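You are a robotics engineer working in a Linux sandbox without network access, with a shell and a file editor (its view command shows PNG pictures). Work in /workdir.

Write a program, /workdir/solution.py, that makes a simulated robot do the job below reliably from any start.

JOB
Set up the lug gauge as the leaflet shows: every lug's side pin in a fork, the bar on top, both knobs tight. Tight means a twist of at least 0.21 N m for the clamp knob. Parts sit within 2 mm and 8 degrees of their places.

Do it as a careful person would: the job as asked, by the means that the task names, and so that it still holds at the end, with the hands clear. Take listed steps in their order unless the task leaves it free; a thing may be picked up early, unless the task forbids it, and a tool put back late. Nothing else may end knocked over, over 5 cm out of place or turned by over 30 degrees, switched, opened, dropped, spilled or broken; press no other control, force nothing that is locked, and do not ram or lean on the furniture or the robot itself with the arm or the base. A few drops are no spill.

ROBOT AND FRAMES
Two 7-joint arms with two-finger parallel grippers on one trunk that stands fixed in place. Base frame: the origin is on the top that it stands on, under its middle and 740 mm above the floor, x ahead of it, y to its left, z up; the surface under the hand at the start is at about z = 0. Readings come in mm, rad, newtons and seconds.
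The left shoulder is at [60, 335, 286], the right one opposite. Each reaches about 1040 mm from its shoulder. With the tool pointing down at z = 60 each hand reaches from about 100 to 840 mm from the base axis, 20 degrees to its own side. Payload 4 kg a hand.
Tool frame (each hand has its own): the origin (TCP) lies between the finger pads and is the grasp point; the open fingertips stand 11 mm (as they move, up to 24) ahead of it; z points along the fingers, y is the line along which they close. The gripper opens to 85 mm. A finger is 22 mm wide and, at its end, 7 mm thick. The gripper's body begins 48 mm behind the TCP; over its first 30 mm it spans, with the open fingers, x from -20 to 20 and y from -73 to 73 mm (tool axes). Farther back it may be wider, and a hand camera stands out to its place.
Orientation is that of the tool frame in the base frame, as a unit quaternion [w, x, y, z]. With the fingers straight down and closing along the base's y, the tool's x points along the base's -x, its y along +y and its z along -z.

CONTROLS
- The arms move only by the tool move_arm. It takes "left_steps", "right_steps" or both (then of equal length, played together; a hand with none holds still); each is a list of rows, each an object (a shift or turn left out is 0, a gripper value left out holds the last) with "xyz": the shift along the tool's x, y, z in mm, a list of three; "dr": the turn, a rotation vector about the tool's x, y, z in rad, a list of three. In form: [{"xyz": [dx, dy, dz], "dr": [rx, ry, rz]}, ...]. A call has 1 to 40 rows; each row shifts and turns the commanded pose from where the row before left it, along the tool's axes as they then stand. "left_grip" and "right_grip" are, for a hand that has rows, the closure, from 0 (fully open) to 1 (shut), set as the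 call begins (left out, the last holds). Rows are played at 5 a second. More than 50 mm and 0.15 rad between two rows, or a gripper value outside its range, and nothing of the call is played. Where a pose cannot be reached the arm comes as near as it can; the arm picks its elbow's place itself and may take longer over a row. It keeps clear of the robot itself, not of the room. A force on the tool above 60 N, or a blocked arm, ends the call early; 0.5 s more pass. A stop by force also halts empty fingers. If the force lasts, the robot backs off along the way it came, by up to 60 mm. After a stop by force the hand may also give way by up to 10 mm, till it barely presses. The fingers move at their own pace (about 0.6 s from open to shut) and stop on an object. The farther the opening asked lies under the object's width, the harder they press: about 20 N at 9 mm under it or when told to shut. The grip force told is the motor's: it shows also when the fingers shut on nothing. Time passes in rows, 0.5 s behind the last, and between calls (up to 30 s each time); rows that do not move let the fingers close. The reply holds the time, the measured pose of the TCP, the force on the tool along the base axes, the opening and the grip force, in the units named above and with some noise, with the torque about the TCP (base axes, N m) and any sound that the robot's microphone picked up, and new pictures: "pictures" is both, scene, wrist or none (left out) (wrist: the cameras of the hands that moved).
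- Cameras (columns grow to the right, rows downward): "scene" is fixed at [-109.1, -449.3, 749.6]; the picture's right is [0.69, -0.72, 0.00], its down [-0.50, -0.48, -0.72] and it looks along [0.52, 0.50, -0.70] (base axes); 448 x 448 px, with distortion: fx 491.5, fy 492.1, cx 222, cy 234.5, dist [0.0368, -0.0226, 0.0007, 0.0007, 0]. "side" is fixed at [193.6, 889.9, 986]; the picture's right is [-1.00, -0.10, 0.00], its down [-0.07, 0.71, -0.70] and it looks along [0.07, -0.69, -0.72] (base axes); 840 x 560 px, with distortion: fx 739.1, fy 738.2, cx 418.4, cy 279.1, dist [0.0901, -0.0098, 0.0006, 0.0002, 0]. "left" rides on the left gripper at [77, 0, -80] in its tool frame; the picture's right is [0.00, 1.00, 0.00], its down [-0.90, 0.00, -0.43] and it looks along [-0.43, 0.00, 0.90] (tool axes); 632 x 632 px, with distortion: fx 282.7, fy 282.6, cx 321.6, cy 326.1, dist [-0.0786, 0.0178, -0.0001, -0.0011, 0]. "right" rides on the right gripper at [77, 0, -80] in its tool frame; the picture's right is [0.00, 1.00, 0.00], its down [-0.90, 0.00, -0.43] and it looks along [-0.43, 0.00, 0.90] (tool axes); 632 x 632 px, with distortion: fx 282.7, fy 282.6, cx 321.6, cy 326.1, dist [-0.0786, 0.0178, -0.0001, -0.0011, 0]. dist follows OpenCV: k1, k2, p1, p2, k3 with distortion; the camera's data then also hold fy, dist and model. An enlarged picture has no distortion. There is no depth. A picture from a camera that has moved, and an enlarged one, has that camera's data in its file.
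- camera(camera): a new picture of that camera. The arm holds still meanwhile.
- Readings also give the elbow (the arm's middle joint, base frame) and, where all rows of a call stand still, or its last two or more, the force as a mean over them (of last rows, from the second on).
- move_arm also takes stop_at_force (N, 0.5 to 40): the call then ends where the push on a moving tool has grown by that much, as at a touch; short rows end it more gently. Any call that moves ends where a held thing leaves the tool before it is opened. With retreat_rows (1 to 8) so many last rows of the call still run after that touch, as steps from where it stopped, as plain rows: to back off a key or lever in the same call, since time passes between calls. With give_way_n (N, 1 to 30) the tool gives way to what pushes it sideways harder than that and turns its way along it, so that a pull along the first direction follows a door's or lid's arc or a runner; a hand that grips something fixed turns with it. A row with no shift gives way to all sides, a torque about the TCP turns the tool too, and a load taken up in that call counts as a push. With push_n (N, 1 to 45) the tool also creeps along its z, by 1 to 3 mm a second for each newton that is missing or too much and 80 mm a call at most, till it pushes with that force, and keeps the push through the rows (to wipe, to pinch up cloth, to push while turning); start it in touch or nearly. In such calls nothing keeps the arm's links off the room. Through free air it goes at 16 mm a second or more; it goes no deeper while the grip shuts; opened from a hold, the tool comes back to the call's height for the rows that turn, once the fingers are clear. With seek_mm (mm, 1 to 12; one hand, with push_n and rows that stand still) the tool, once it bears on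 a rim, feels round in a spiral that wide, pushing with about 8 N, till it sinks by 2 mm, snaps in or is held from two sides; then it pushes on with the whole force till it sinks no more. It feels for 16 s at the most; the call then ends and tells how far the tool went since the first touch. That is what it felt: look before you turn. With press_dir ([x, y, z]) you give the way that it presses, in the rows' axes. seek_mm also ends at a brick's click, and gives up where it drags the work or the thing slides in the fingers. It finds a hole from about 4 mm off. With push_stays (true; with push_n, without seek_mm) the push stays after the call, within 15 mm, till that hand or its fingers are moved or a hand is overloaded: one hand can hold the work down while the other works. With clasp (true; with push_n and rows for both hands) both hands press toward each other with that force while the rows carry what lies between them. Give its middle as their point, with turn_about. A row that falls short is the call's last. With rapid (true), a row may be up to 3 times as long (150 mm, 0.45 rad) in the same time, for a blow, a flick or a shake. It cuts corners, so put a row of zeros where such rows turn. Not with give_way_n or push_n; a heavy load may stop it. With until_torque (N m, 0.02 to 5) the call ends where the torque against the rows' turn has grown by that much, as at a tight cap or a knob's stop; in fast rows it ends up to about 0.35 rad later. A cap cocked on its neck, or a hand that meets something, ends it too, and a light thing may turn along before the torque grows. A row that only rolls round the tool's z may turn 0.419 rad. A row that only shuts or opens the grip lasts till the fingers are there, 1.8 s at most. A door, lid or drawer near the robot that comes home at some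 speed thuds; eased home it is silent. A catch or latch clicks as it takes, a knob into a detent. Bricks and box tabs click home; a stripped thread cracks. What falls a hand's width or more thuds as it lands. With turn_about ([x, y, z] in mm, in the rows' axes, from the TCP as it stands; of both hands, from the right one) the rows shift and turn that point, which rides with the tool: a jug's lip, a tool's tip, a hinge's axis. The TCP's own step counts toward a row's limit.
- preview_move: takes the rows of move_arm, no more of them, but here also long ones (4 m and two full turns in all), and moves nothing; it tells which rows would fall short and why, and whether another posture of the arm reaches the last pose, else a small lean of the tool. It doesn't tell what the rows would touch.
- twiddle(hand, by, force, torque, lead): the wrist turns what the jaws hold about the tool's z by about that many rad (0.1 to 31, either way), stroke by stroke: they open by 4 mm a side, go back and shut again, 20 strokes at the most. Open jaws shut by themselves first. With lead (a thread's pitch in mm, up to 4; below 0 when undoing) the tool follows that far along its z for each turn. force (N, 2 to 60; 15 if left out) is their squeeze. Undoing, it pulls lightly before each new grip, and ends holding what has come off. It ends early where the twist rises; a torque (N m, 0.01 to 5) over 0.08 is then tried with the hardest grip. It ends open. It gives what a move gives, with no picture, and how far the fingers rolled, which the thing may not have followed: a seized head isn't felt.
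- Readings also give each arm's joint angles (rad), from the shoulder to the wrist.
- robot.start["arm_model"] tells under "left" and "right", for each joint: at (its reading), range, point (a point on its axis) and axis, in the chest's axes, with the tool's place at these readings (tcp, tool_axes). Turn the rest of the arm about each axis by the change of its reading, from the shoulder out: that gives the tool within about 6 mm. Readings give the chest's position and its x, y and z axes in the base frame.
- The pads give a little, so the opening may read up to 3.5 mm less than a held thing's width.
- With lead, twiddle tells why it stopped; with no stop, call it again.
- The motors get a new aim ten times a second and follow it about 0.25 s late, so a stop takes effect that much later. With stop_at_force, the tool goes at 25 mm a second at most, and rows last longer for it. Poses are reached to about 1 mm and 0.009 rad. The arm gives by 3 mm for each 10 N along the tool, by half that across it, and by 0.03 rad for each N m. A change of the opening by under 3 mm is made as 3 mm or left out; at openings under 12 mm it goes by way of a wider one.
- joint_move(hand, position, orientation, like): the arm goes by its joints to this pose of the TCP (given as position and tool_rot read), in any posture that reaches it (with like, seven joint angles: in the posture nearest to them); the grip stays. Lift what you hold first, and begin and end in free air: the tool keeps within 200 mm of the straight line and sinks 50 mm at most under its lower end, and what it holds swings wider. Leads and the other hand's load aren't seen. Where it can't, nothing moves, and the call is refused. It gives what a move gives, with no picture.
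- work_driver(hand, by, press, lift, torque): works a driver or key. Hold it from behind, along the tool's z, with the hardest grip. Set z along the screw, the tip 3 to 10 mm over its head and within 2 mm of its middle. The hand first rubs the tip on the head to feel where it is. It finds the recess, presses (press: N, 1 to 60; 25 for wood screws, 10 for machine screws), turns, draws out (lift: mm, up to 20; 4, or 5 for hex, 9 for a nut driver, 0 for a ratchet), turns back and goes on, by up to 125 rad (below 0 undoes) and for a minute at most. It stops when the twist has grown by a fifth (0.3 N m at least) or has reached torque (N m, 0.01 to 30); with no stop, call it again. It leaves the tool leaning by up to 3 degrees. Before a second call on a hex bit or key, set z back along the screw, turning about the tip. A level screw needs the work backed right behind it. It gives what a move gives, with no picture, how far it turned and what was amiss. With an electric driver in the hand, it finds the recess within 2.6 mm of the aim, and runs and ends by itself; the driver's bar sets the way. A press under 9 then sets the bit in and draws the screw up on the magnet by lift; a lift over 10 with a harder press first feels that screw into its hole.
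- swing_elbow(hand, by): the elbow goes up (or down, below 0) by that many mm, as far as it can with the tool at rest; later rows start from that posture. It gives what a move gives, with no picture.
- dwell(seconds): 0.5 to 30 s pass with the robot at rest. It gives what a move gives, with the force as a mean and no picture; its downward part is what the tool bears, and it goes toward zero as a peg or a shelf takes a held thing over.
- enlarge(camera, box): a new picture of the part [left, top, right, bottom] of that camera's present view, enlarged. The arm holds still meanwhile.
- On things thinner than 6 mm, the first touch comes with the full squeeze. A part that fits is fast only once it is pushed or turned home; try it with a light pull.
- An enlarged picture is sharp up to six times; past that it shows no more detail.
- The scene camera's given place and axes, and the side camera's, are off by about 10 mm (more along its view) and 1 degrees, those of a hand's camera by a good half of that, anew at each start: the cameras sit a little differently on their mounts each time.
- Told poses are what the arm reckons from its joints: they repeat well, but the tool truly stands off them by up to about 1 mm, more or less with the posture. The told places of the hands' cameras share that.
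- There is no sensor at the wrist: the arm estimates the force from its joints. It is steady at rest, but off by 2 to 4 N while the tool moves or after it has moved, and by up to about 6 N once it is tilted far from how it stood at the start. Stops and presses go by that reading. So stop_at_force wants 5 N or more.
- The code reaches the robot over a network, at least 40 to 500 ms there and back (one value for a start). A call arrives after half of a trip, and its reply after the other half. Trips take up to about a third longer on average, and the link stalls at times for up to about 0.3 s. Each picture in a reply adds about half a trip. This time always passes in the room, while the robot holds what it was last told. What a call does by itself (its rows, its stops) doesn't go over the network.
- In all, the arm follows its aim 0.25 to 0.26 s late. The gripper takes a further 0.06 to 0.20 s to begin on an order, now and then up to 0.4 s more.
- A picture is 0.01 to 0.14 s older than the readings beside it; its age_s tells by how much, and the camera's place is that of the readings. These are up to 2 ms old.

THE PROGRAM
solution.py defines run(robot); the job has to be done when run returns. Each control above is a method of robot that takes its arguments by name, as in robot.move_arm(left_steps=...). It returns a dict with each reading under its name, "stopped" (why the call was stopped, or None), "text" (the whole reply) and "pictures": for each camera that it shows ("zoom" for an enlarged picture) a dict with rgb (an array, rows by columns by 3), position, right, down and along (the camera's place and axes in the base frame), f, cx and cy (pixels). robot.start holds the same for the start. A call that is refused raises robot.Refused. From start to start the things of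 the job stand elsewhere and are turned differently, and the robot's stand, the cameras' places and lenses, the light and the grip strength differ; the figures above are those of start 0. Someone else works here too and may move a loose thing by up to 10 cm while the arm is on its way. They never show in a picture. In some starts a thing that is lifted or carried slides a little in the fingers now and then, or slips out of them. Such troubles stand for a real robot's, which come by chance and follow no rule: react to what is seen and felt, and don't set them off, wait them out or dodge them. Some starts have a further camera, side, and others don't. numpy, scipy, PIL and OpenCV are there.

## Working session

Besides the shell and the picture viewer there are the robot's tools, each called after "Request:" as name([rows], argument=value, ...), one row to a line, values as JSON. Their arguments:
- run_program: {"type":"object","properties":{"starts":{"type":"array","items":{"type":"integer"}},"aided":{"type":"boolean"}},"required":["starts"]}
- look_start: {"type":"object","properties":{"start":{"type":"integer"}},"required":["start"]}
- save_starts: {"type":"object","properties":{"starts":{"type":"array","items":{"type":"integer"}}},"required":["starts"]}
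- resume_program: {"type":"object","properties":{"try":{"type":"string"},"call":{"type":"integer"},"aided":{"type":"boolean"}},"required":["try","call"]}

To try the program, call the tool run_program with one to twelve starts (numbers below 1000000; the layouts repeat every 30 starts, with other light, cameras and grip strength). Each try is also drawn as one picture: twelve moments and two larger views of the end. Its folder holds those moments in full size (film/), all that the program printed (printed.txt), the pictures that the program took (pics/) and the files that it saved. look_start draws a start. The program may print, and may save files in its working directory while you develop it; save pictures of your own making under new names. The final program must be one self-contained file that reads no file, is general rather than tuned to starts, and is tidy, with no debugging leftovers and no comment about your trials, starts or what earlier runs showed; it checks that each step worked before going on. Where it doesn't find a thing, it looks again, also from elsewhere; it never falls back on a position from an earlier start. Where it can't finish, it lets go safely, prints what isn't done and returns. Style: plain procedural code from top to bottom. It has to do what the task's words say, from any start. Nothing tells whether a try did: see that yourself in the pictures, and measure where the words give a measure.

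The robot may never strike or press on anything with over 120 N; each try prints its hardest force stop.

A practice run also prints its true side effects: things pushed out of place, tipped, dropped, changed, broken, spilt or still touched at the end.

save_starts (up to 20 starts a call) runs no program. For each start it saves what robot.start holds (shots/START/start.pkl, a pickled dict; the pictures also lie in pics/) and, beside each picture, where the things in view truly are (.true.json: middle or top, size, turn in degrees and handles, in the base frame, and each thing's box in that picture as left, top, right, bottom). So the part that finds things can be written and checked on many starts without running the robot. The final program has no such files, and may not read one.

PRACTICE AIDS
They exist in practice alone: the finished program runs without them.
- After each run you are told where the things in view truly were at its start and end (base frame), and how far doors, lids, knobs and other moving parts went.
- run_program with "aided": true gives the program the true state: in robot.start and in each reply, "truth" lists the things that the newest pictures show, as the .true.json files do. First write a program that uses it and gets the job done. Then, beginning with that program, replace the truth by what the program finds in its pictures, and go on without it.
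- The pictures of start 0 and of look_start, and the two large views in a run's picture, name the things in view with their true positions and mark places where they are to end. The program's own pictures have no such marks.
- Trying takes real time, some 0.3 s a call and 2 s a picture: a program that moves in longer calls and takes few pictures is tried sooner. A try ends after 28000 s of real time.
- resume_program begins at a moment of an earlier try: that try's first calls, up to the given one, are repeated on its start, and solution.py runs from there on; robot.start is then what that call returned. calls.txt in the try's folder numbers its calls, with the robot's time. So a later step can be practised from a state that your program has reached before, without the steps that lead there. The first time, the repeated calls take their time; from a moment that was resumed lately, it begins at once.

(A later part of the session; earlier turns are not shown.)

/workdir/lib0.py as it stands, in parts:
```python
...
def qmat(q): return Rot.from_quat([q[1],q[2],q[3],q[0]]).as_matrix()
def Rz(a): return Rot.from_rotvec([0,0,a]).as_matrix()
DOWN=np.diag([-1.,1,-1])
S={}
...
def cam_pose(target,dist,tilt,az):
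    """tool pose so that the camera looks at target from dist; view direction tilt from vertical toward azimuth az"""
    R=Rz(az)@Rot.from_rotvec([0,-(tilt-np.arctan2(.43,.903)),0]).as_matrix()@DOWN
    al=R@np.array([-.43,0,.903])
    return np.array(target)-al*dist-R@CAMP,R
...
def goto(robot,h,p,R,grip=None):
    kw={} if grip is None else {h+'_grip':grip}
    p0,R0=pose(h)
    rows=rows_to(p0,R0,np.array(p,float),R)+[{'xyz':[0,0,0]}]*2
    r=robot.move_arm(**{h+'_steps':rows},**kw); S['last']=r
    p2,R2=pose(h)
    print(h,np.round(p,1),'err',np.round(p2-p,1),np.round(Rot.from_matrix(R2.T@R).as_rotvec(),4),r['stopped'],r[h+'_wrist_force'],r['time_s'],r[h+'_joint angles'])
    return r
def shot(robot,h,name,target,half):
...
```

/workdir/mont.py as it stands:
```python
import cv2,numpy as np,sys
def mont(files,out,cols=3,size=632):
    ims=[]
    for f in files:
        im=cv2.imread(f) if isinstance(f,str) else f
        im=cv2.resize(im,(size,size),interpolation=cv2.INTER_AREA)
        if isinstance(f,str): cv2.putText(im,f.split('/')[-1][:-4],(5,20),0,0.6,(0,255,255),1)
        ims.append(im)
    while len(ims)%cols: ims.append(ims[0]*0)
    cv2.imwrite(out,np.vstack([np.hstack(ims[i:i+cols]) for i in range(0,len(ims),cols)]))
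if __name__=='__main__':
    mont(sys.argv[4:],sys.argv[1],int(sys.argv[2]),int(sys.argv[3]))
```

Request:
run_program(starts=[3])

```text
start 3: the program ran to its end; ended at 212 s after 138 calls; force stops 0; side effects: none; picture: runs/006_start3/film.png
truly, at the start (base frame, mm): gauge base middle [383.0, -3.0, 42.0], turned -92.0 degrees; plated lug middle [443.0, 171.0, 22.0], turned -23.0 degrees; plated lug middle [315.0, 162.0, 18.0], turned -175.0 degrees; plated lug middle [389.0, 198.0, 22.0], turned 174.0 degrees; nest block middle [278.0, 75.0, 20.0], turned -92.0 degrees; plated lug middle [428.0, -209.0, 22.0], turned -168.0 degrees; plated lug middle [363.0, -207.0, 22.0], turned 158.0 degrees; plated lug middle [308.0, -178.0, 22.0], turned 0.0 degrees; nest block middle [273.0, -74.0, 20.0], turned -92.0 degrees; gauge bar middle [470.0, -6.0, 23.0], turned -92.0 degrees; clamp knob middle [347.0, 345.0, 8.0], turned -104.0 degrees; clamp knob middle [307.0, -270.0, 18.0], turned -83.0 degrees; gauge leaflet middle [620.0, -20.0, 133.0], turned -90.0 degrees; gauge kit board middle [358.0, -2.0, 9.0], turned -92.0 degrees
truly, at the end (base frame, mm): gauge base middle [383.0, -3.0, 42.0], turned -92.0 degrees; plated lug middle [443.0, 171.0, 22.0], turned -23.0 degrees; plated lug middle [315.0, 162.0, 18.0], turned -175.0 degrees; plated lug middle [389.0, 198.0, 22.0], turned 174.0 degrees; nest block middle [278.0, 75.0, 20.0], turned -92.0 degrees; plated lug middle [428.0, -209.0, 22.0], turned -168.0 degrees; plated lug middle [363.0, -207.0, 22.0], turned 158.0 degrees; plated lug middle [308.0, -178.0, 22.0], turned 0.0 degrees; nest block middle [273.0, -74.0, 20.0], turned -92.0 degrees; gauge bar middle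 [470.0, -6.0, 23.0], turned -92.0 degrees; clamp knob middle [347.0, 345.0, 8.0], turned -104.0 degrees; clamp knob middle [307.0, -270.0, 18.0], turned -83.0 degrees; gauge kit board middle [358.0, -2.0, 9.0], turned -92.0 degrees; yellow cloth middle [369.0, -552.0, 18.0], its own corners [[302.0, -486.0, 1.0], [266.0, -571.0, 21.0], [469.0, -581.0, 3.0], [404.0, -450.0, 1.0]], 34% lying open; gauge leaflet middle [620.0, -20.0, 133.0], turned -90.0 degrees; white tray middle [605.0, 530.0, 15.0], turned -90.0 degrees
4, 0.279, 0.681, -1.122]
right [400.   -8.7  90.4] err [-0.6 -0.7 -0.6] [0.0014 0.0038 0.    ] None [-0.8, 0.7, -0.1] 163.5 [0.443, 0.691, -0.478, 1.733, 0.412, 0.815, 0.456]
right [400.   63.1 244.5] err [0.1 0.2 0.3] [-0.0028 -0.0032 -0.    ] None [1.6, 1.3, -2.1] 165.8 [0.545, 0.606, -0.545, 1.309, 0.302, 1.302, 0.483]
right [ 330 -480  150] err [ 0.6 -0.8  1.6] [-0.0044 -0.0009  0.0028] None [0.7, 2.3, -1.7] 170.1 [-1.052, 0.312, -0.67, 2.152, 0.284, 0.761, 2.843]
right [ 330 -480  150] err [0.5 0.1 0.3] [-0.0039  0.001   0.0028] None [1.3, 1.3, -0.9] 171.5 [-1.051, 0.312, -0.668, 2.157, 0.288, 0.756, 2.838]
0 85.2
right [ 330 -480  150] err [0.7 0.2 0.2] [ 0.0049  0.0029 -0.0055] None [0.3, 0.5, -0.8] 174.9 [-1.059, 0.312, -0.67, 2.159, 0.278, 0.749, 2.845]
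0.2 68.0
right [ 330 -480  150] err [-0.7  0.  -0.3] [-0.0039  0.001   0.0028] None [-0.7, -0.7, -1.0] 178.7 [-1.052, 0.312, -0.668, 2.161, 0.288, 0.752, 2.84]
0.4 51.2
right [ 330 -480  150] err [ 0.   0.1 -0.4] [ 0.0073 -0.0039  0.0028] None [1.5, 0.1, -1.1] 182.1 [-1.063, 0.319, -0.674, 2.154, 0.276, 0.757, 2.855]
0.6 34.0
right [ 330 -480  150] err [0.1 0.5 0.7] [-0.0039  0.001  -0.0055] None [1.0, 1.8, -1.8] 185.6 [-1.049, 0.311, -0.667, 2.157, 0.284, 0.756, 2.831]
0.7 25.2
right [ 330 -480  150] err [-0.7 -0.3 -0.5] [-0.0039  0.001   0.0028] None [0.9, 0.9, -0.3] 189.3 [-1.052, 0.312, -0.668, 2.161, 0.288, 0.752, 2.84]
0.8 17.2
right [ 330 -480  150] err [ 0.6 -0.3 -0.4] [ 0.0073 -0.0039  0.0028] None [-0.7, -0.5, 0.0] 192.8 [-1.063, 0.319, -0.672, 2.154, 0.278, 0.757, 2.855]
0.87 11.2
right [ 330 -480  150] err [ 0.5 -0.2  0.6] [-0.0039  0.001  -0.0055] None [-0.3, 0.3, -2.3] 196.3 [-1.049, 0.312, -0.667, 2.157, 0.286, 0.756, 2.831]
1.0 0.0
right [ 330 -400  150] err [-0.3  0.1  0.3] [0.    0.002 0.002] None [0.6, -1.6, -1.6] 200.4 [-1.096, 0.349, -1.037, 2.236, 0.436, 0.771, 2.908]
right [ 337.2 -270.    75.5] err [ 0.2  0.4 -0.3] [ 0.0007  0.0012 -0.0039] None [-1.3, 0.2, -2.0] 202.4 [-0.393, 0.759, -0.81, 2.009, 0.489, 0.986, 2.424]
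right [ 310.1 -270.    82.9] err [ 0.1 -0.5 -0.3] [ 0.     -0.0031  0.    ] None [-1.0, 0.4, -1.0] 204.8 [-0.293, 0.398, -0.684, 2.47, 0.787, 0.391, 2.061]
right [ 307.  -245.3   78.1] err [-0.4  0.4 -0.1] [0.0045 0.0009 0.0003] None [1.3, -1.4, -0.6] 208.8 [0.874, 0.571, 0.143, 2.203, 0.436, 0.778, 0.457]
right [ 323.7 -260.3   80.1] err [ 0.6 -0.1 -0.1] [ 0.0025 -0.0001  0.0016] None [-0.4, 0.1, -1.4] 211.9 [0.527, 0.609, 0.262, 2.012, -0.056, 0.955, 0.288]
```

```bash
cd /workdir; grep -v "^right" runs/006_start3/printed.txt | sed -n 28,75p | cut -c1-120; python3 -c "
import pickle,numpy as np,glob
from lib0 import *
np.set_printoptions(precision=4,suppress=True,linewidth=200)
for f in sorted(glob.glob('runs/006_start3/*_cal*.pkl')):
    c=pickle.load(open(f,'rb')); R=c['tR']
    print(f[-14:],(R.T@(c['position']-c['tp'])).round(1),R.T@c['right'],R.T@c['along'],c['f'],c['cx'],c['cy'])
for s in range(30):
    d=pickle.load(open(f'shots/{s}/start.pkl','rb'))
    print(s,[(qmat(d[h+'_tool_rot']).T@(d['pictures'][h]['position']-d[h+'_position'])).round(1).tolist() for h in ('left','right')],d['pictures']['left']['f'],d['pictures']['left']['cx'],end=';\n' if s%2 else '; ')
"
cd runs/006_start3;  python3 ../../mont.py ../../pics/a.png 4 480 left_fin[0257].png knob[0-3].png left_cal[0147].png
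```

```text
stopped in row 19 (left hand): the force on the tool changed by as much as was asked; the commanded pose now lies on the
[330.7, 480.2, 23.8] [0.6, -0.6, 1.2]
[330.4, 480.1, 24.8] [1.1, -0.4, -0.8]
[330.5, 479.9, 25.7] [1.5, -1.1, 0.3]
[330.5, 480.2, 26.7] [1.6, -1.1, -1.3]
left [330 480  60] err [ 0.1 -0.1  0.4] [-0.0024  0.0014 -0.0028] None [-0.4, -0.9, -1.6] 75.5 [-0.81, 0.51, -0.391, 2.2
left [330 480  40] err [-0.8 -0.1 -0.1] [ 0.0049 -0.0029  0.0055] None [0.3, -0.7, 1.0] 76.8 [-0.749, 0.56, -0.321, 2.29
stopped in row 18 (left hand): the force on the tool changed by as much as was asked; the commanded pose now lies on the
[329.5, 480.0, 24.3] [-0.2, 1.5, 2.2]
[329.7, 480.0, 25.2] [-0.5, -0.1, 0.7]
[329.7, 480.0, 26.2] [1.2, -0.5, 0.6]
[329.7, 480.1, 27.2] [1.1, -0.6, -1.6]
left [330 480  60] err [-0.6 -0.4  0. ] [ 0.0005 -0.0019 -0.0047] None [0.4, -0.2, -0.5] 90.3 [-0.819, 0.513, -0.405, 2.
left [330 480  40] err [0.1 0.2 0. ] [0.     0.     0.0035] None [1.7, -2.1, 0.9] 91.6 [-0.766, 0.564, -0.339, 2.29, 0.5
stopped in row 20 (left hand): the force on the tool changed by as much as was asked; the commanded pose now lies on the
[330.5, 480.6, 23.8] [2.1, -1.5, 1.1]
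[330.6, 480.6, 24.8] [1.4, -1.8, 1.2]
[330.7, 480.7, 25.6] [1.1, -1.8, -0.4]
[330.5, 480.7, 26.8] [1.3, 0.1, -1.2]
left [330 480  60] err [-0.6 -0.5  0.3] [ 0.0009  0.0044 -0.0047] None [1.4, 0.5, 0.1] 105.2 [-0.824, 0.511, -0.414, 2.2
left [330 480  40] err [ 0.2 -0.7 -0.9] [0.     0.     0.0055] None [2.3, -0.3, 1.0] 106.5 [-0.77, 0.567, -0.347, 2.292,
stopped in row 22 (left hand): the force on the tool changed by as much as was asked; the commanded pose now lies on the
[330.9, 480.3, 20.8] [0.9, -1.4, 0.2]
[330.8, 480.2, 21.7] [0.8, -0.5, -0.2]
[331.0, 480.2, 22.5] [2.2, -0.6, 2.2]
[330.8, 480.2, 23.6] [2.9, -0.1, 0.5]
left [330 480  60] err [-0.6 -0.3  0.1] [ 0.      0.     -0.0028] None [0.8, -0.1, -0.3] 120.7 [-0.838, 0.517, -0.431, 2
left [330 480  40] err [-0.2  0.1  0. ] [ 0.      0.     -0.0028] None [-0.5, 0.1, 1.5] 122.1 [-0.785, 0.569, -0.365, 2.
stopped in row 22 (left hand): the force on the tool changed by as much as was asked; the commanded pose now lies on the
[330.2, 480.7, 19.6] [2.7, -0.2, 0.0]
[331.0, 480.0, 20.5] [1.5, 0.2, 0.0]
[330.8, 480.1, 21.6] [3.5, -0.7, -0.9]
[330.9, 480.1, 22.7] [1.5, 0.6, 1.4]
left [330 480  60] err [-0.5 -0.3  0.2] [ 0.0005 -0.0019  0.0055] None [0.0, -0.4, -1.3] 136.4 [-0.846, 0.52, -0.443, 2.
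left [330 400 150] err [-0.8  0.3  0.1] [0.002 0.004 0.004] None [0.2, 0.0, -0.2] 138.4 [-1.108, 0.353, -1.052, 2.239, 0
left [350 420 330] err [ 1.2  1.  -0.9] [-0.004  0.    -0.006] None [2.2, -1.3, 0.3] 140.5 [-1.524, 0.504, -1.784, 1.765
0 85.2
0.2 68.0
0.4 51.2
0.6 34.0
0.7 25.2
0.8 17.2
0.87 11.2
1.0 0.0
/left_cal0.pkl [ 76.7   0.2 -79.2] [-0.0006  1.      0.0009] [-0.4297 -0.001   0.903 ] 318.6 321.2 353.7
/left_cal1.pkl [ 76.7   0.  -79. ] [-0.0016  1.      0.0007] [-0.4283 -0.0013  0.9037] 318.6 321.2 353.7
/left_cal2.pkl [ 76.9   0.  -78.9] [-0.0017  1.      0.0007] [-0.4293 -0.0013  0.9032] 318.6 321.2 353.7
/left_cal3.pkl [ 77.3   0.6 -79. ] [-0.0014  1.     -0.0005] [-0.4303 -0.0002  0.9026] 318.6 321.2 353.7
/left_cal4.pkl [ 76.9  -0.2 -78.8] [-0.0009  1.     -0.0013] [-0.4296  0.0008  0.9031] 318.6 321.2 353.7
/left_cal5.pkl [ 76.8   0.1 -79.2] [ 0.0002  0.9999 -0.0005] [-0.4296  0.0005  0.9031] 318.6 321.2 353.7
/left_cal6.pkl [ 77.2  -0.1 -79. ] [-0.0004  1.     -0.0015] [-0.4309  0.0012  0.9024] 318.6 321.2 353.7
/left_cal7.pkl [ 77.    0.4 -79.4] [-0.0011  1.      0.0011] [-0.4297 -0.0015  0.903 ] 318.6 321.2 353.7
/left_cal8.pkl [ 76.8  -0.  -79.1] [-0.0003  1.     -0.0002] [-0.4292  0.0001  0.9032] 318.6 321.2 353.7
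right_cal0.pkl [ 76.    0.9 -81.2] [-0.0003  1.      0.0003] [-0.4306 -0.0005  0.9026] 318.6 321.2 353.7
right_cal1.pkl [ 76.3   1.  -81.2] [-0.0019  1.      0.002 ] [-0.4299 -0.0026  0.9029] 318.6 321.2 353.7
right_cal2.pkl [ 76.2   0.9 -81. ] [-0.0004  1.      0.0006] [-0.4313 -0.0008  0.9021] 318.6 321.2 353.7
right_cal3.pkl [ 76.1   0.9 -81.2] [-0.0008  1.      0.0009] [-0.4312 -0.0011  0.9023] 318.6 321.2 353.7
right_cal4.pkl [ 75.9   1.2 -80.9] [-0.0017  1.      0.0007] [-0.4303 -0.0014  0.9026] 318.6 321.2 353.7
right_cal5.pkl [ 76.5   0.7 -81.1] [0.0003 1.     0.0001] [-0.4303  0.      0.9027] 318.6 321.2 353.7
right_cal6.pkl [ 75.9   0.9 -81. ] [-0.0008  1.     -0.0016] [-0.4297  0.0011  0.903 ] 318.6 321.2 353.7
right_cal7.pkl [ 76.    1.  -81.3] [-0.0017  1.     -0.0006] [-0.4311 -0.0002  0.9023] 318.6 321.2 353.7
right_cal8.pkl [ 76.1   1.1 -81.1] [-0.0015  1.      0.0002] [-0.4312 -0.0008  0.9023] 318.6 321.2 353.7
0 [[77.1, 0.3, -78.8], [76.3, 0.8, -81.2]] 282.7 321.6; 1 [[76.8, 0.1, -79.5], [71.0, 0.9, -70.3]] 282.7 321.6;
2 [[77.1, 0.1, -78.9], [76.1, 0.9, -81.0]] 282.7 321.6; 3 [[77.1, 0.3, -79.0], [76.3, 0.9, -81.2]] 282.7 321.6;
4 [[76.5, 0.2, -79.1], [76.0, 1.3, -81.4]] 282.7 321.6; 5 [[77.0, -0.2, -79.4], [76.3, 1.0, -81.0]] 282.7 321.6;
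6 [[77.0, 0.1, -78.9], [76.2, 0.9, -81.2]] 282.7 321.6; 7 [[76.7, 0.0, -79.3], [76.2, 1.0, -81.4]] 282.7 321.6;
8 [[76.7, -0.1, -79.1], [75.9, 1.2, -80.9]] 282.7 321.6; 9 [[76.9, 0.2, -78.9], [75.9, 0.7, -81.5]] 282.7 321.6;
10 [[76.9, 0.3, -79.0], [76.2, 0.8, -81.3]] 282.7 321.6; 11 [[77.0, 0.1, -79.2], [76.2, 1.0, -81.2]] 282.7 321.6;
12 [[76.9, 0.1, -79.2], [76.3, 0.8, -81.1]] 282.7 321.6; 13 [[77.0, 0.1, -79.2], [76.2, 0.7, -81.2]] 282.7 321.6;
14 [[76.8, 0.0, -79.1], [75.9, 1.0, -81.1]] 282.7 321.6; 15 [[76.7, 0.3, -79.1], [76.3, 1.0, -81.4]] 282.7 321.6;
16 [[77.0, 0.2, -79.0], [76.3, 1.1, -81.3]] 282.7 321.6; 17 [[77.0, 0.3, -79.3], [76.0, 0.4, -81.5]] 282.7 321.6;
18 [[77.0, 0.1, -79.1], [76.1, 0.8, -81.0]] 282.7 321.6; 19 [[76.8, 0.2, -79.2], [76.1, 0.7, -81.4]] 282.7 321.6;
20 [[77.1, 0.1, -79.2], [76.0, 1.1, -81.3]] 282.7 321.6; 21 [[76.8, 0.2, -79.0], [76.3, 0.9, -80.9]] 282.7 321.6;
22 [[72.6, 0.2, -70.1], [76.9, 1.0, -80.8]] 282.7 321.6; 23 [[77.0, 0.5, -79.0], [76.1, 0.6, -81.2]] 282.7 321.6;
24 [[76.7, 0.5, -79.2], [76.1, 1.1, -81.2]] 282.7 321.6; 25 [[76.7, 0.1, -78.9], [76.2, 0.7, -81.4]] 282.7 321.6;
26 [[76.9, 0.1, -79.1], [76.1, 0.9, -81.2]] 282.7 321.6; 27 [[76.9, 0.1, -79.1], [76.2, 1.0, -81.2]] 282.7 321.6;
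28 [[77.1, 0.0, -79.1], [76.3, 1.0, -81.1]] 282.7 321.6; 29 [[76.8, 0.3, -79.0], [76.2, 1.0, -81.1]] 282.7 321.6;
```

View /workdir/pics/a.png

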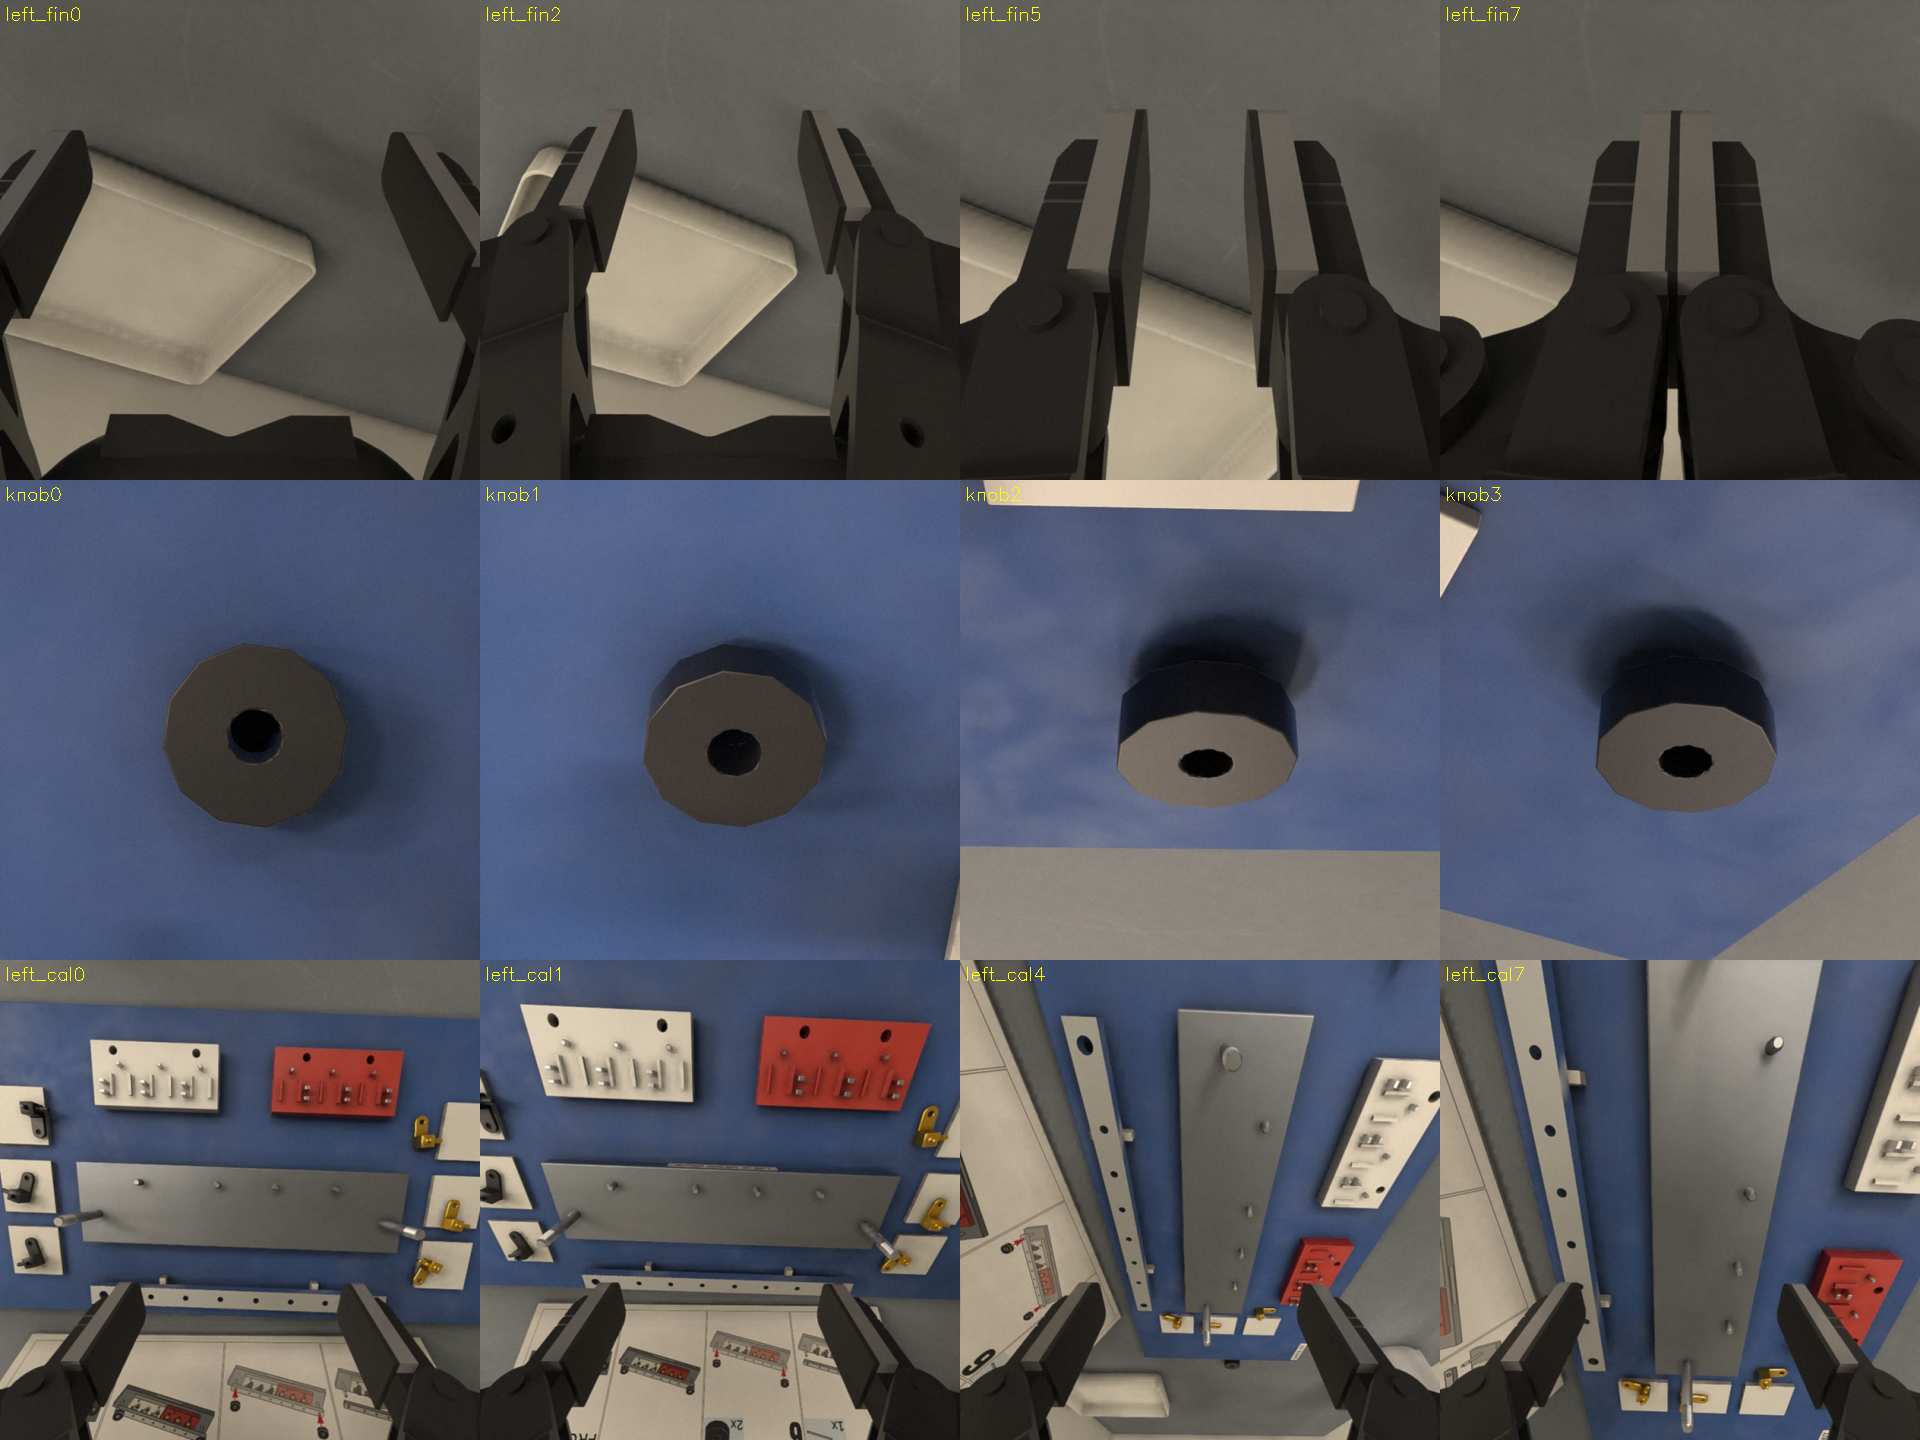

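```bash
cd /workdir; grep "^stopped" runs/006_start3/printed.txt; cat > ex4.py <<'EOF'
def show(tag,r,h='left'):
    print(tag,r['time_s'],r[h+'_position'],r[h+'_tool_rot'],r[h+'_wrist_force'],r[h+'_joint angles'],r[h+'_width'],r['stopped']); S['last']=r
def run(robot):
    S['last']=robot.start
    goto(robot,'right',[350,-420,330],DOWN)
    goto(robot,'left',[380,80,120],Rz(np.pi/2)@DOWN)
    for i in range(2): show('dwell',robot.dwell(seconds=1))
    for i in range(2): show('zero',robot.move_arm(left_steps=[{},{}]))
    for ax in range(3):
        for sg in (1,-1):
            for i in range(6):
                d=[0,0,0]; d[ax]=0.3*sg
                show(f'ax{ax}{sg:+d}',robot.move_arm(left_steps=[{'xyz':d}]))
    for sg in (1,-1):
        for i in range(5): show(f'rz{sg:+d}',robot.move_arm(left_steps=[{'dr':[0,0,0.004*sg]}]))
    for i in range(3):
        show('up',robot.move_arm(left_steps=[{'xyz':[0,0,-10]}]))
        show('down',robot.move_arm(left_steps=[{'xyz':[0,0,10]}]))
    for i in range(10): show('down',robot.move_arm(left_steps=[{'xyz':[0,0,2]}]))
    r=robot.move_arm(left_steps=[{},{},{}],pictures='wrist'); print(r['text']); print(list(r.keys()))
    print(robot.preview_move(left_steps=[{'dr':[0,0,3]}]))
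    print(robot.preview_move(left_steps=[{'dr':[0,0,1]}]))
    p,R=cam_pose([347,0,18],190,np.radians(45),np.radians(20)); goto(robot,'left',p,R); shot(robot,'left','label',[347,0,18],55)
EOF
cat lib0.py ex4.py > solution.py
```

```text
stopped in row 19 (left hand): the force on the tool changed by as much as was asked; the commanded pose now lies on the row's line, as far along as the tool got [330.8, 480.2, 23.8] [0.7, -0.4, 1.5] 0.0
stopped in row 18 (left hand): the force on the tool changed by as much as was asked; the commanded pose now lies on the row's line, as far along as the tool got [329.5, 479.9, 24.3] [-0.1, 1.3, 2.5] 10.8
stopped in row 20 (left hand): the force on the tool changed by as much as was asked; the commanded pose now lies on the row's line, as far along as the tool got [330.6, 480.6, 23.8] [2.1, -1.2, 1.1] 26.0
stopped in row 22 (left hand): the force on the tool changed by as much as was asked; the commanded pose now lies on the row's line, as far along as the tool got [330.9, 480.2, 20.8] [1.0, -1.3, 0.6] 50.8
stopped in row 22 (left hand): the force on the tool changed by as much as was asked; the commanded pose now lies on the row's line, as far along as the tool got [330.2, 480.8, 19.7] [2.5, -0.4, 0.0] 84.8
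```

Request:
run_program(starts=[3])

```text
start 3: the program ran to its end; ended at 78 s after 73 calls; force stops 0; side effects: none; picture: runs/007_start3/film.png
truly, at the start (base frame, mm): gauge base middle [383.0, -3.0, 42.0], turned -92.0 degrees; plated lug middle [443.0, 171.0, 22.0], turned -23.0 degrees; plated lug middle [315.0, 162.0, 18.0], turned -175.0 degrees; plated lug middle [389.0, 198.0, 22.0], turned 174.0 degrees; nest block middle [278.0, 75.0, 20.0], turned -92.0 degrees; plated lug middle [428.0, -209.0, 22.0], turned -168.0 degrees; plated lug middle [363.0, -207.0, 22.0], turned 158.0 degrees; plated lug middle [308.0, -178.0, 22.0], turned 0.0 degrees; nest block middle [273.0, -74.0, 20.0], turned -92.0 degrees; gauge bar middle [470.0, -6.0, 23.0], turned -92.0 degrees; clamp knob middle [347.0, 345.0, 8.0], turned -104.0 degrees; clamp knob middle [307.0, -270.0, 18.0], turned -83.0 degrees; gauge leaflet middle [620.0, -20.0, 133.0], turned -90.0 degrees; gauge kit board middle [358.0, -2.0, 9.0], turned -92.0 degrees
truly, at the end (base frame, mm): gauge base middle [383.0, -3.0, 42.0], turned -92.0 degrees; plated lug middle [443.0, 171.0, 22.0], turned -23.0 degrees; plated lug middle [315.0, 162.0, 18.0], turned -175.0 degrees; plated lug middle [389.0, 198.0, 22.0], turned 174.0 degrees; nest block middle [278.0, 75.0, 20.0], turned -92.0 degrees; plated lug middle [428.0, -209.0, 22.0], turned -168.0 degrees; plated lug middle [363.0, -207.0, 22.0], turned 158.0 degrees; plated lug middle [308.0, -178.0, 22.0], turned 0.0 degrees; nest block middle [273.0, -74.0, 20.0], turned -92.0 degrees; gauge bar middle [470.0, -6.0, 23.0], turned -92.0 degrees; clamp knob middle [347.0, 345.0, 8.0], turned -104.0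 degrees; clamp knob middle [307.0, -270.0, 18.0], turned -83.0 degrees; gauge kit board middle [358.0, -2.0, 9.0], turned -92.0 degrees; gauge leaflet middle [620.0, -20.0, 133.0], turned -90.0 degrees; yellow cloth middle [369.0, -552.0, 18.0], its own corners [[302.0, -486.0, 1.0], [266.0, -571.0, 21.0], [469.0, -581.0, 3.0], [404.0, -450.0, 1.0]], 34% lying open
3, 0.113, 0.731, 0.801] 85.2 None
down 67.5 [379.4, 79.9, 110.7] [0.002, 0.707, -0.707, -0.001] [3.2, 0.2, 2.5] [0.538, 0.503, -0.168, 1.925, 0.115, 0.724, 0.801] 85.2 None
down 68.5 [379.5, 79.8, 108.6] [0.002, 0.707, -0.707, -0.001] [1.1, 0.3, 0.8] [0.538, 0.506, -0.166, 1.927, 0.117, 0.719, 0.799] 85.2 None
down 69.5 [379.4, 80.1, 106.5] [0.002, 0.707, -0.707, -0.001] [1.0, -1.1, -0.1] [0.538, 0.51, -0.166, 1.93, 0.117, 0.712, 0.799] 85.2 None
down 70.5 [379.3, 80.0, 104.5] [0.002, 0.707, -0.707, -0.001] [1.3, 0.0, 0.3] [0.539, 0.513, -0.166, 1.932, 0.119, 0.707, 0.798] 85.2 None
down 71.5 [379.4, 80.1, 102.6] [0.002, 0.707, -0.707, -0.001] [0.5, -1.2, 0.4] [0.539, 0.518, -0.164, 1.934, 0.12, 0.7, 0.796] 85.2 None
down 72.5 [379.4, 80.0, 100.5] [0.002, 0.707, -0.707, -0.001] [1.5, -0.2, 0.0] [0.539, 0.522, -0.164, 1.936, 0.12, 0.695, 0.796] 85.2 None
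time_s: 73.9
left_position: [379.4, 79.9, 100.7]
left_tool_rot: [0.002, 0.707, -0.707, 0.0]
left_wrist_force: [1.5, 0.0, 0.1]
left_mean force: [1.64, -0.27, 0.04]
left_ft_torque: [0.0, 0.13, 0.07]
left_width: 85.2
left_finger_force: 0.0
left_joint angles: [0.539, 0.522, -0.164, 1.936, 0.12, 0.695, 0.796]
left_elbow: [241.8, 226.9, 651.0]
right_position: [349.9, -420.2, 330.1]
right_tool_rot: [0.0, 0.0, 1.0, 0.0]
right_wrist_force: [2.3, 0.1, 0.0]
right_mean force: [2.34, 0.05, 0.07]
right_ft_torque: [0.06, 0.53, 0.08]
right_width: 85.2
right_finger_force: 0.1
right_joint angles: [-1.611, 0.347, -1.681, 1.768, 0.349, 1.422, 3.012]
right_elbow: [42.2, -466.2, 683.9]
left joints allow a turn about the tool's z of: [3.316, -5.061]
chest position: [-0.1, -0.0, 286.0]
chest axes: [[1.0, 0.0, 0.0], [0.0, 1.0, 0.0], [0.0, 0.0, 1.0]]
['stopped', 'text', 'time_s', 'left_position', 'left_tool_rot', 'left_wrist_force', 'left_mean force', 'left_ft_torque', 'left_width', 'left_finger_force', 'left_joint angles', 'left_elbow', 'right_position', 'right_tool_rot', 'right_wrist_force', 'right_mean force', 'right_ft_torque', 'right_width', 'right_finger_force', 'right_joint angles', 'right_elbow', "left joints allow a turn about the tool's z of", 'chest position', 'chest axes', 'pictures']
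{'stopped': None, 'text': 'every row is in reach', 'every row is in reach': '', 'pictures': {}}
{'stopped': None, 'text': 'every row is in reach', 'every row is in reach': '', 'pictures': {}}
left [314.1 -12.  102.7] err [-0.3 -0.2 -0.6] [-0.0022  0.0057 -0.0017] None [1.8, -2.4, -0.2] 77.6 [1.025, 0.565, -0.218, 1.943, 0.698, 0.77, 1.044]
```

```bash
cd /workdir; head -58 runs/007_start3/printed.txt | cut -c1-135 | awk '{$1=$1};1' | sed 's/85.2.*//'; python3 mont.py pics/a.png 1 500 runs/007_start3/label.png
```

```text
right [ 350 -420 330] err [-0.4 -0.6 0.2] [0. 0. 0.] None [2.5, 0.0, 0.1] 3.5 [-1.614, 0.347, -1.682, 1.768, 0.349, 1.422, 3.012]
left [380 80 120] err [-0.2 0.2 0.1] [ 0.0042 -0.0014 0. ] None [1.7, -1.2, 0.9] 7.0 [0.538, 0.483, -0.164, 1.915, 0.105, 0.752,
dwell 8.8 [379.9, 80.3, 120.2] [0.002, 0.707, -0.707, -0.001] [1.8, -1.1, 1.0] [0.538, 0.483, -0.164, 1.915, 0.105, 0.752, 0.812] 
dwell 10.6 [379.9, 80.3, 120.1] [0.002, 0.707, -0.707, -0.001] [1.8, -1.1, 1.1] [0.538, 0.483, -0.164, 1.915, 0.105, 0.752, 0.812] 
zero 11.8 [379.9, 80.3, 120.2] [0.002, 0.707, -0.707, -0.001] [1.7, -1.0, 1.0] [0.538, 0.483, -0.164, 1.915, 0.105, 0.752, 0.812] 
zero 13.0 [379.9, 80.3, 120.2] [0.002, 0.707, -0.707, -0.001] [1.9, -1.1, 0.9] [0.538, 0.483, -0.164, 1.915, 0.105, 0.752, 0.812] 
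ax0+1 13.9 [379.9, 80.3, 120.1] [0.002, 0.707, -0.707, -0.001] [1.8, -1.2, 0.9] [0.538, 0.483, -0.164, 1.915, 0.105, 0.752, 0.812] 
ax0+1 14.8 [379.2, 79.5, 120.3] [0.002, 0.707, -0.707, -0.001] [3.0, -1.9, 0.8] [0.541, 0.483, -0.164, 1.915, 0.105, 0.752, 0.808] 
ax0+1 15.8 [379.8, 79.0, 120.4] [0.002, 0.707, -0.707, -0.001] [-0.2, 0.3, 0.7] [0.541, 0.485, -0.164, 1.911, 0.105, 0.754, 0.808] 
ax0+1 16.8 [379.6, 79.3, 120.5] [0.002, 0.707, -0.707, -0.001] [-0.5, 1.4, 1.0] [0.541, 0.483, -0.164, 1.913, 0.105, 0.754, 0.808] 
ax0+1 17.7 [379.6, 79.3, 120.4] [0.002, 0.707, -0.707, -0.001] [-0.6, 1.3, 0.7] [0.541, 0.485, -0.164, 1.913, 0.105, 0.754, 0.808] 
ax0+1 18.7 [379.8, 78.2, 120.2] [-0.002, -0.707, 0.708, 0.001] [0.9, 0.2, -0.6] [0.543, 0.485, -0.164, 1.911, 0.106, 0.756, 0.806] 
ax0-1 19.6 [379.9, 78.4, 120.4] [0.002, 0.707, -0.707, -0.001] [1.1, 0.3, -0.5] [0.541, 0.485, -0.164, 1.911, 0.106, 0.754, 0.808] 
ax0-1 20.6 [379.9, 78.4, 120.3] [0.002, 0.707, -0.707, -0.001] [1.1, 0.2, -0.5] [0.541, 0.485, -0.164, 1.911, 0.106, 0.754, 0.808] 
ax0-1 21.6 [379.9, 78.4, 120.3] [0.002, 0.707, -0.707, -0.001] [1.5, 0.3, -0.5] [0.541, 0.485, -0.164, 1.911, 0.106, 0.754, 0.808] 
ax0-1 22.5 [379.8, 80.0, 120.3] [0.002, 0.707, -0.707, 0.0] [1.5, 1.3, -1.1] [0.538, 0.483, -0.164, 1.915, 0.105, 0.752, 0.81] 
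ax0-1 23.4 [379.8, 79.9, 120.3] [0.002, 0.707, -0.707, -0.001] [1.4, 1.3, -0.9] [0.539, 0.483, -0.164, 1.913, 0.106, 0.754, 0.81] 
ax0-1 24.4 [379.7, 79.9, 120.3] [0.002, 0.707, -0.707, -0.001] [1.5, 1.2, -0.9] [0.539, 0.483, -0.164, 1.913, 0.106, 0.754, 0.81] 
ax1+1 25.4 [379.8, 79.9, 120.3] [0.002, 0.707, -0.707, -0.001] [1.1, 1.4, -0.9] [0.538, 0.483, -0.164, 1.913, 0.106, 0.754, 0.81] 
ax1+1 26.4 [379.8, 79.9, 120.3] [0.002, 0.707, -0.707, -0.001] [1.4, 1.4, -0.9] [0.538, 0.483, -0.164, 1.913, 0.105, 0.754, 0.81] 
ax1+1 27.3 [378.4, 80.0, 120.2] [0.002, 0.707, -0.707, -0.001] [2.0, 3.3, -1.0] [0.541, 0.482, -0.164, 1.918, 0.106, 0.75, 0.808] 
ax1+1 28.3 [378.4, 80.1, 120.2] [0.002, 0.707, -0.707, -0.001] [2.2, 3.1, -1.1] [0.539, 0.482, -0.164, 1.918, 0.106, 0.752, 0.808] 
ax1+1 29.3 [378.4, 80.1, 120.2] [0.002, 0.707, -0.707, -0.001] [2.2, 3.1, -1.1] [0.539, 0.482, -0.164, 1.918, 0.106, 0.75, 0.808] 
ax1+1 30.2 [378.4, 80.1, 120.2] [0.002, 0.707, -0.707, -0.001] [2.2, 3.3, -0.8] [0.539, 0.482, -0.164, 1.918, 0.105, 0.752, 0.808] 
ax1-1 31.2 [378.4, 80.1, 120.2] [0.002, 0.707, -0.707, -0.001] [2.2, 3.2, -1.0] [0.539, 0.482, -0.164, 1.918, 0.105, 0.75, 0.808] 
ax1-1 32.1 [378.4, 80.1, 120.2] [0.002, 0.707, -0.707, -0.001] [2.1, 3.4, -0.9] [0.539, 0.482, -0.164, 1.918, 0.105, 0.752, 0.808] 
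ax1-1 33.0 [378.4, 80.1, 120.2] [0.002, 0.707, -0.707, -0.001] [2.0, 3.2, -0.9] [0.539, 0.482, -0.164, 1.918, 0.106, 0.752, 0.808] 
ax1-1 34.1 [378.4, 80.1, 120.2] [0.002, 0.707, -0.707, -0.001] [2.1, 3.3, -1.0] [0.539, 0.482, -0.164, 1.918, 0.106, 0.75, 0.808] 
ax1-1 35.0 [379.9, 80.0, 120.4] [0.002, 0.707, -0.707, -0.001] [1.1, 2.0, -0.4] [0.538, 0.483, -0.164, 1.913, 0.106, 0.754, 0.81] 
ax1-1 35.9 [379.8, 79.9, 120.3] [0.002, 0.707, -0.707, -0.001] [1.3, 1.8, -0.4] [0.538, 0.483, -0.164, 1.915, 0.106, 0.752, 0.81] 
ax2+1 36.9 [379.9, 79.9, 120.4] [0.002, 0.707, -0.707, -0.001] [1.2, 1.8, -0.2] [0.538, 0.483, -0.164, 1.915, 0.106, 0.752, 0.81] 
ax2+1 37.8 [379.8, 79.9, 120.3] [0.002, 0.707, -0.707, -0.001] [1.1, 2.0, -0.4] [0.538, 0.483, -0.164, 1.915, 0.106, 0.752, 0.81] 
ax2+1 38.7 [379.9, 79.9, 120.4] [0.002, 0.707, -0.707, -0.001] [1.0, 2.1, -0.4] [0.538, 0.483, -0.164, 1.915, 0.106, 0.752, 0.81] 
ax2+1 39.7 [379.6, 79.9, 119.1] [0.002, 0.707, -0.707, -0.001] [1.9, -0.6, -0.3] [0.539, 0.485, -0.164, 1.915, 0.106, 0.75, 0.81] 
ax2+1 40.6 [379.7, 79.8, 119.2] [0.002, 0.707, -0.707, -0.001] [2.1, -0.6, -0.1] [0.539, 0.485, -0.164, 1.915, 0.106, 0.75, 0.81] 
ax2+1 41.6 [379.6, 79.8, 119.2] [0.002, 0.707, -0.707, -0.001] [2.0, -0.4, 0.0] [0.539, 0.485, -0.164, 1.915, 0.106, 0.75, 0.81] 
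ax2-1 42.5 [379.7, 79.8, 119.2] [0.002, 0.707, -0.707, -0.001] [1.9, -0.6, -0.3] [0.539, 0.485, -0.164, 1.915, 0.106, 0.75, 0.81] 
ax2-1 43.5 [379.6, 79.8, 119.2] [0.002, 0.707, -0.707, -0.001] [2.1, -0.4, -0.3] [0.539, 0.485, -0.164, 1.915, 0.106, 0.75, 0.81] 
ax2-1 44.5 [379.6, 79.8, 119.2] [0.002, 0.707, -0.707, -0.001] [2.3, -0.4, -0.2] [0.539, 0.485, -0.164, 1.915, 0.106, 0.75, 0.81] 
ax2-1 45.4 [379.9, 80.0, 120.2] [0.002, 0.707, -0.707, 0.0] [1.3, -2.4, 0.1] [0.538, 0.483, -0.164, 1.915, 0.106, 0.752, 0.81] 
ax2-1 46.3 [379.8, 80.0, 120.1] [0.002, 0.707, -0.707, -0.001] [1.4, -2.2, 0.2] [0.538, 0.483, -0.164, 1.915, 0.106, 0.752, 0.81] 
ax2-1 47.3 [379.9, 80.0, 120.1] [0.002, 0.707, -0.707, -0.001] [1.4, -2.3, 0.2] [0.538, 0.483, -0.164, 1.915, 0.106, 0.752, 0.81] 
rz+1 48.3 [379.9, 80.0, 120.1] [0.002, 0.707, -0.707, -0.001] [1.4, -2.1, 0.3] [0.538, 0.483, -0.164, 1.915, 0.106, 0.752, 0.81] 
rz+1 49.3 [379.9, 80.1, 120.1] [-0.002, -0.704, 0.71, 0.001] [0.1, -1.7, 1.4] [0.536, 0.483, -0.168, 1.915, 0.108, 0.752, 0.817] 
rz+1 50.3 [379.8, 80.0, 120.0] [-0.002, -0.704, 0.71, 0.001] [0.1, -1.5, 1.3] [0.536, 0.485, -0.168, 1.915, 0.108, 0.752, 0.817] 
rz+1 51.3 [379.9, 80.1, 120.1] [-0.002, -0.7, 0.714, 0.001] [0.9, -0.5, -0.6] [0.534, 0.485, -0.169, 1.913, 0.11, 0.752, 0.824] 
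rz+1 52.2 [379.8, 80.0, 120.0] [-0.002, -0.701, 0.713, 0.001] [0.8, -0.5, -0.3] [0.534, 0.485, -0.169, 1.913, 0.11, 0.752, 0.824] 
rz-1 53.2 [379.8, 80.0, 120.0] [-0.002, -0.701, 0.713, 0.001] [0.7, -0.7, -0.5] [0.534, 0.485, -0.169, 1.913, 0.11, 0.752, 0.824] 
rz-1 54.1 [379.8, 80.0, 120.0] [-0.002, -0.704, 0.71, 0.001] [0.2, -1.9, -0.3] [0.536, 0.485, -0.168, 1.915, 0.108, 0.752, 0.817] 
rz-1 55.1 [379.8, 80.0, 120.0] [-0.002, -0.704, 0.71, 0.001] [0.3, -1.6, -0.3] [0.536, 0.485, -0.168, 1.915, 0.108, 0.752, 0.817] 
rz-1 56.0 [379.8, 80.0, 120.0] [-0.002, -0.704, 0.71, 0.001] [0.2, -1.8, -0.2] [0.536, 0.485, -0.168, 1.915, 0.108, 0.752, 0.817] 
rz-1 57.0 [379.8, 80.0, 120.0] [0.002, 0.707, -0.707, -0.001] [1.1, 0.2, -1.3] [0.538, 0.483, -0.164, 1.915, 0.106, 0.752, 0.81] 
up 58.0 [379.6, 80.0, 131.1] [0.002, 0.707, -0.707, 0.001] [0.9, -2.0, -0.9] [0.534, 0.463, -0.169, 1.902, 0.101, 0.784, 0.813] 
down 58.9 [379.5, 79.6, 119.9] [0.002, 0.707, -0.707, -0.001] [-0.8, 0.2, -0.4] [0.538, 0.485, -0.168, 1.913, 0.108, 0.754, 0.808] 
up 59.8 [379.3, 79.9, 130.5] [0.002, 0.707, -0.707, 0.001] [1.2, 0.1, -1.6] [0.532, 0.464, -0.171, 1.902, 0.103, 0.782, 0.812] 
down 60.8 [379.7, 79.8, 120.4] [-0.002, -0.706, 0.708, 0.001] [0.5, -0.8, 0.0] [0.536, 0.485, -0.169, 1.913, 0.108, 0.754, 0.806] 
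up 61.7 [379.3, 79.9, 130.6] [0.002, 0.707, -0.707, 0.001] [1.9, 1.7, 1.3] [0.532, 0.464, -0.173, 1.904, 0.105, 0.782, 0.81] 
down 62.7 [378.9, 80.0, 120.4] [-0.002, -0.706, 0.708, 0.001] [0.2, 1.4, 0.2] [0.534, 0.483, -0.171, 1.915, 0.11, 0.754, 0.806] 
```

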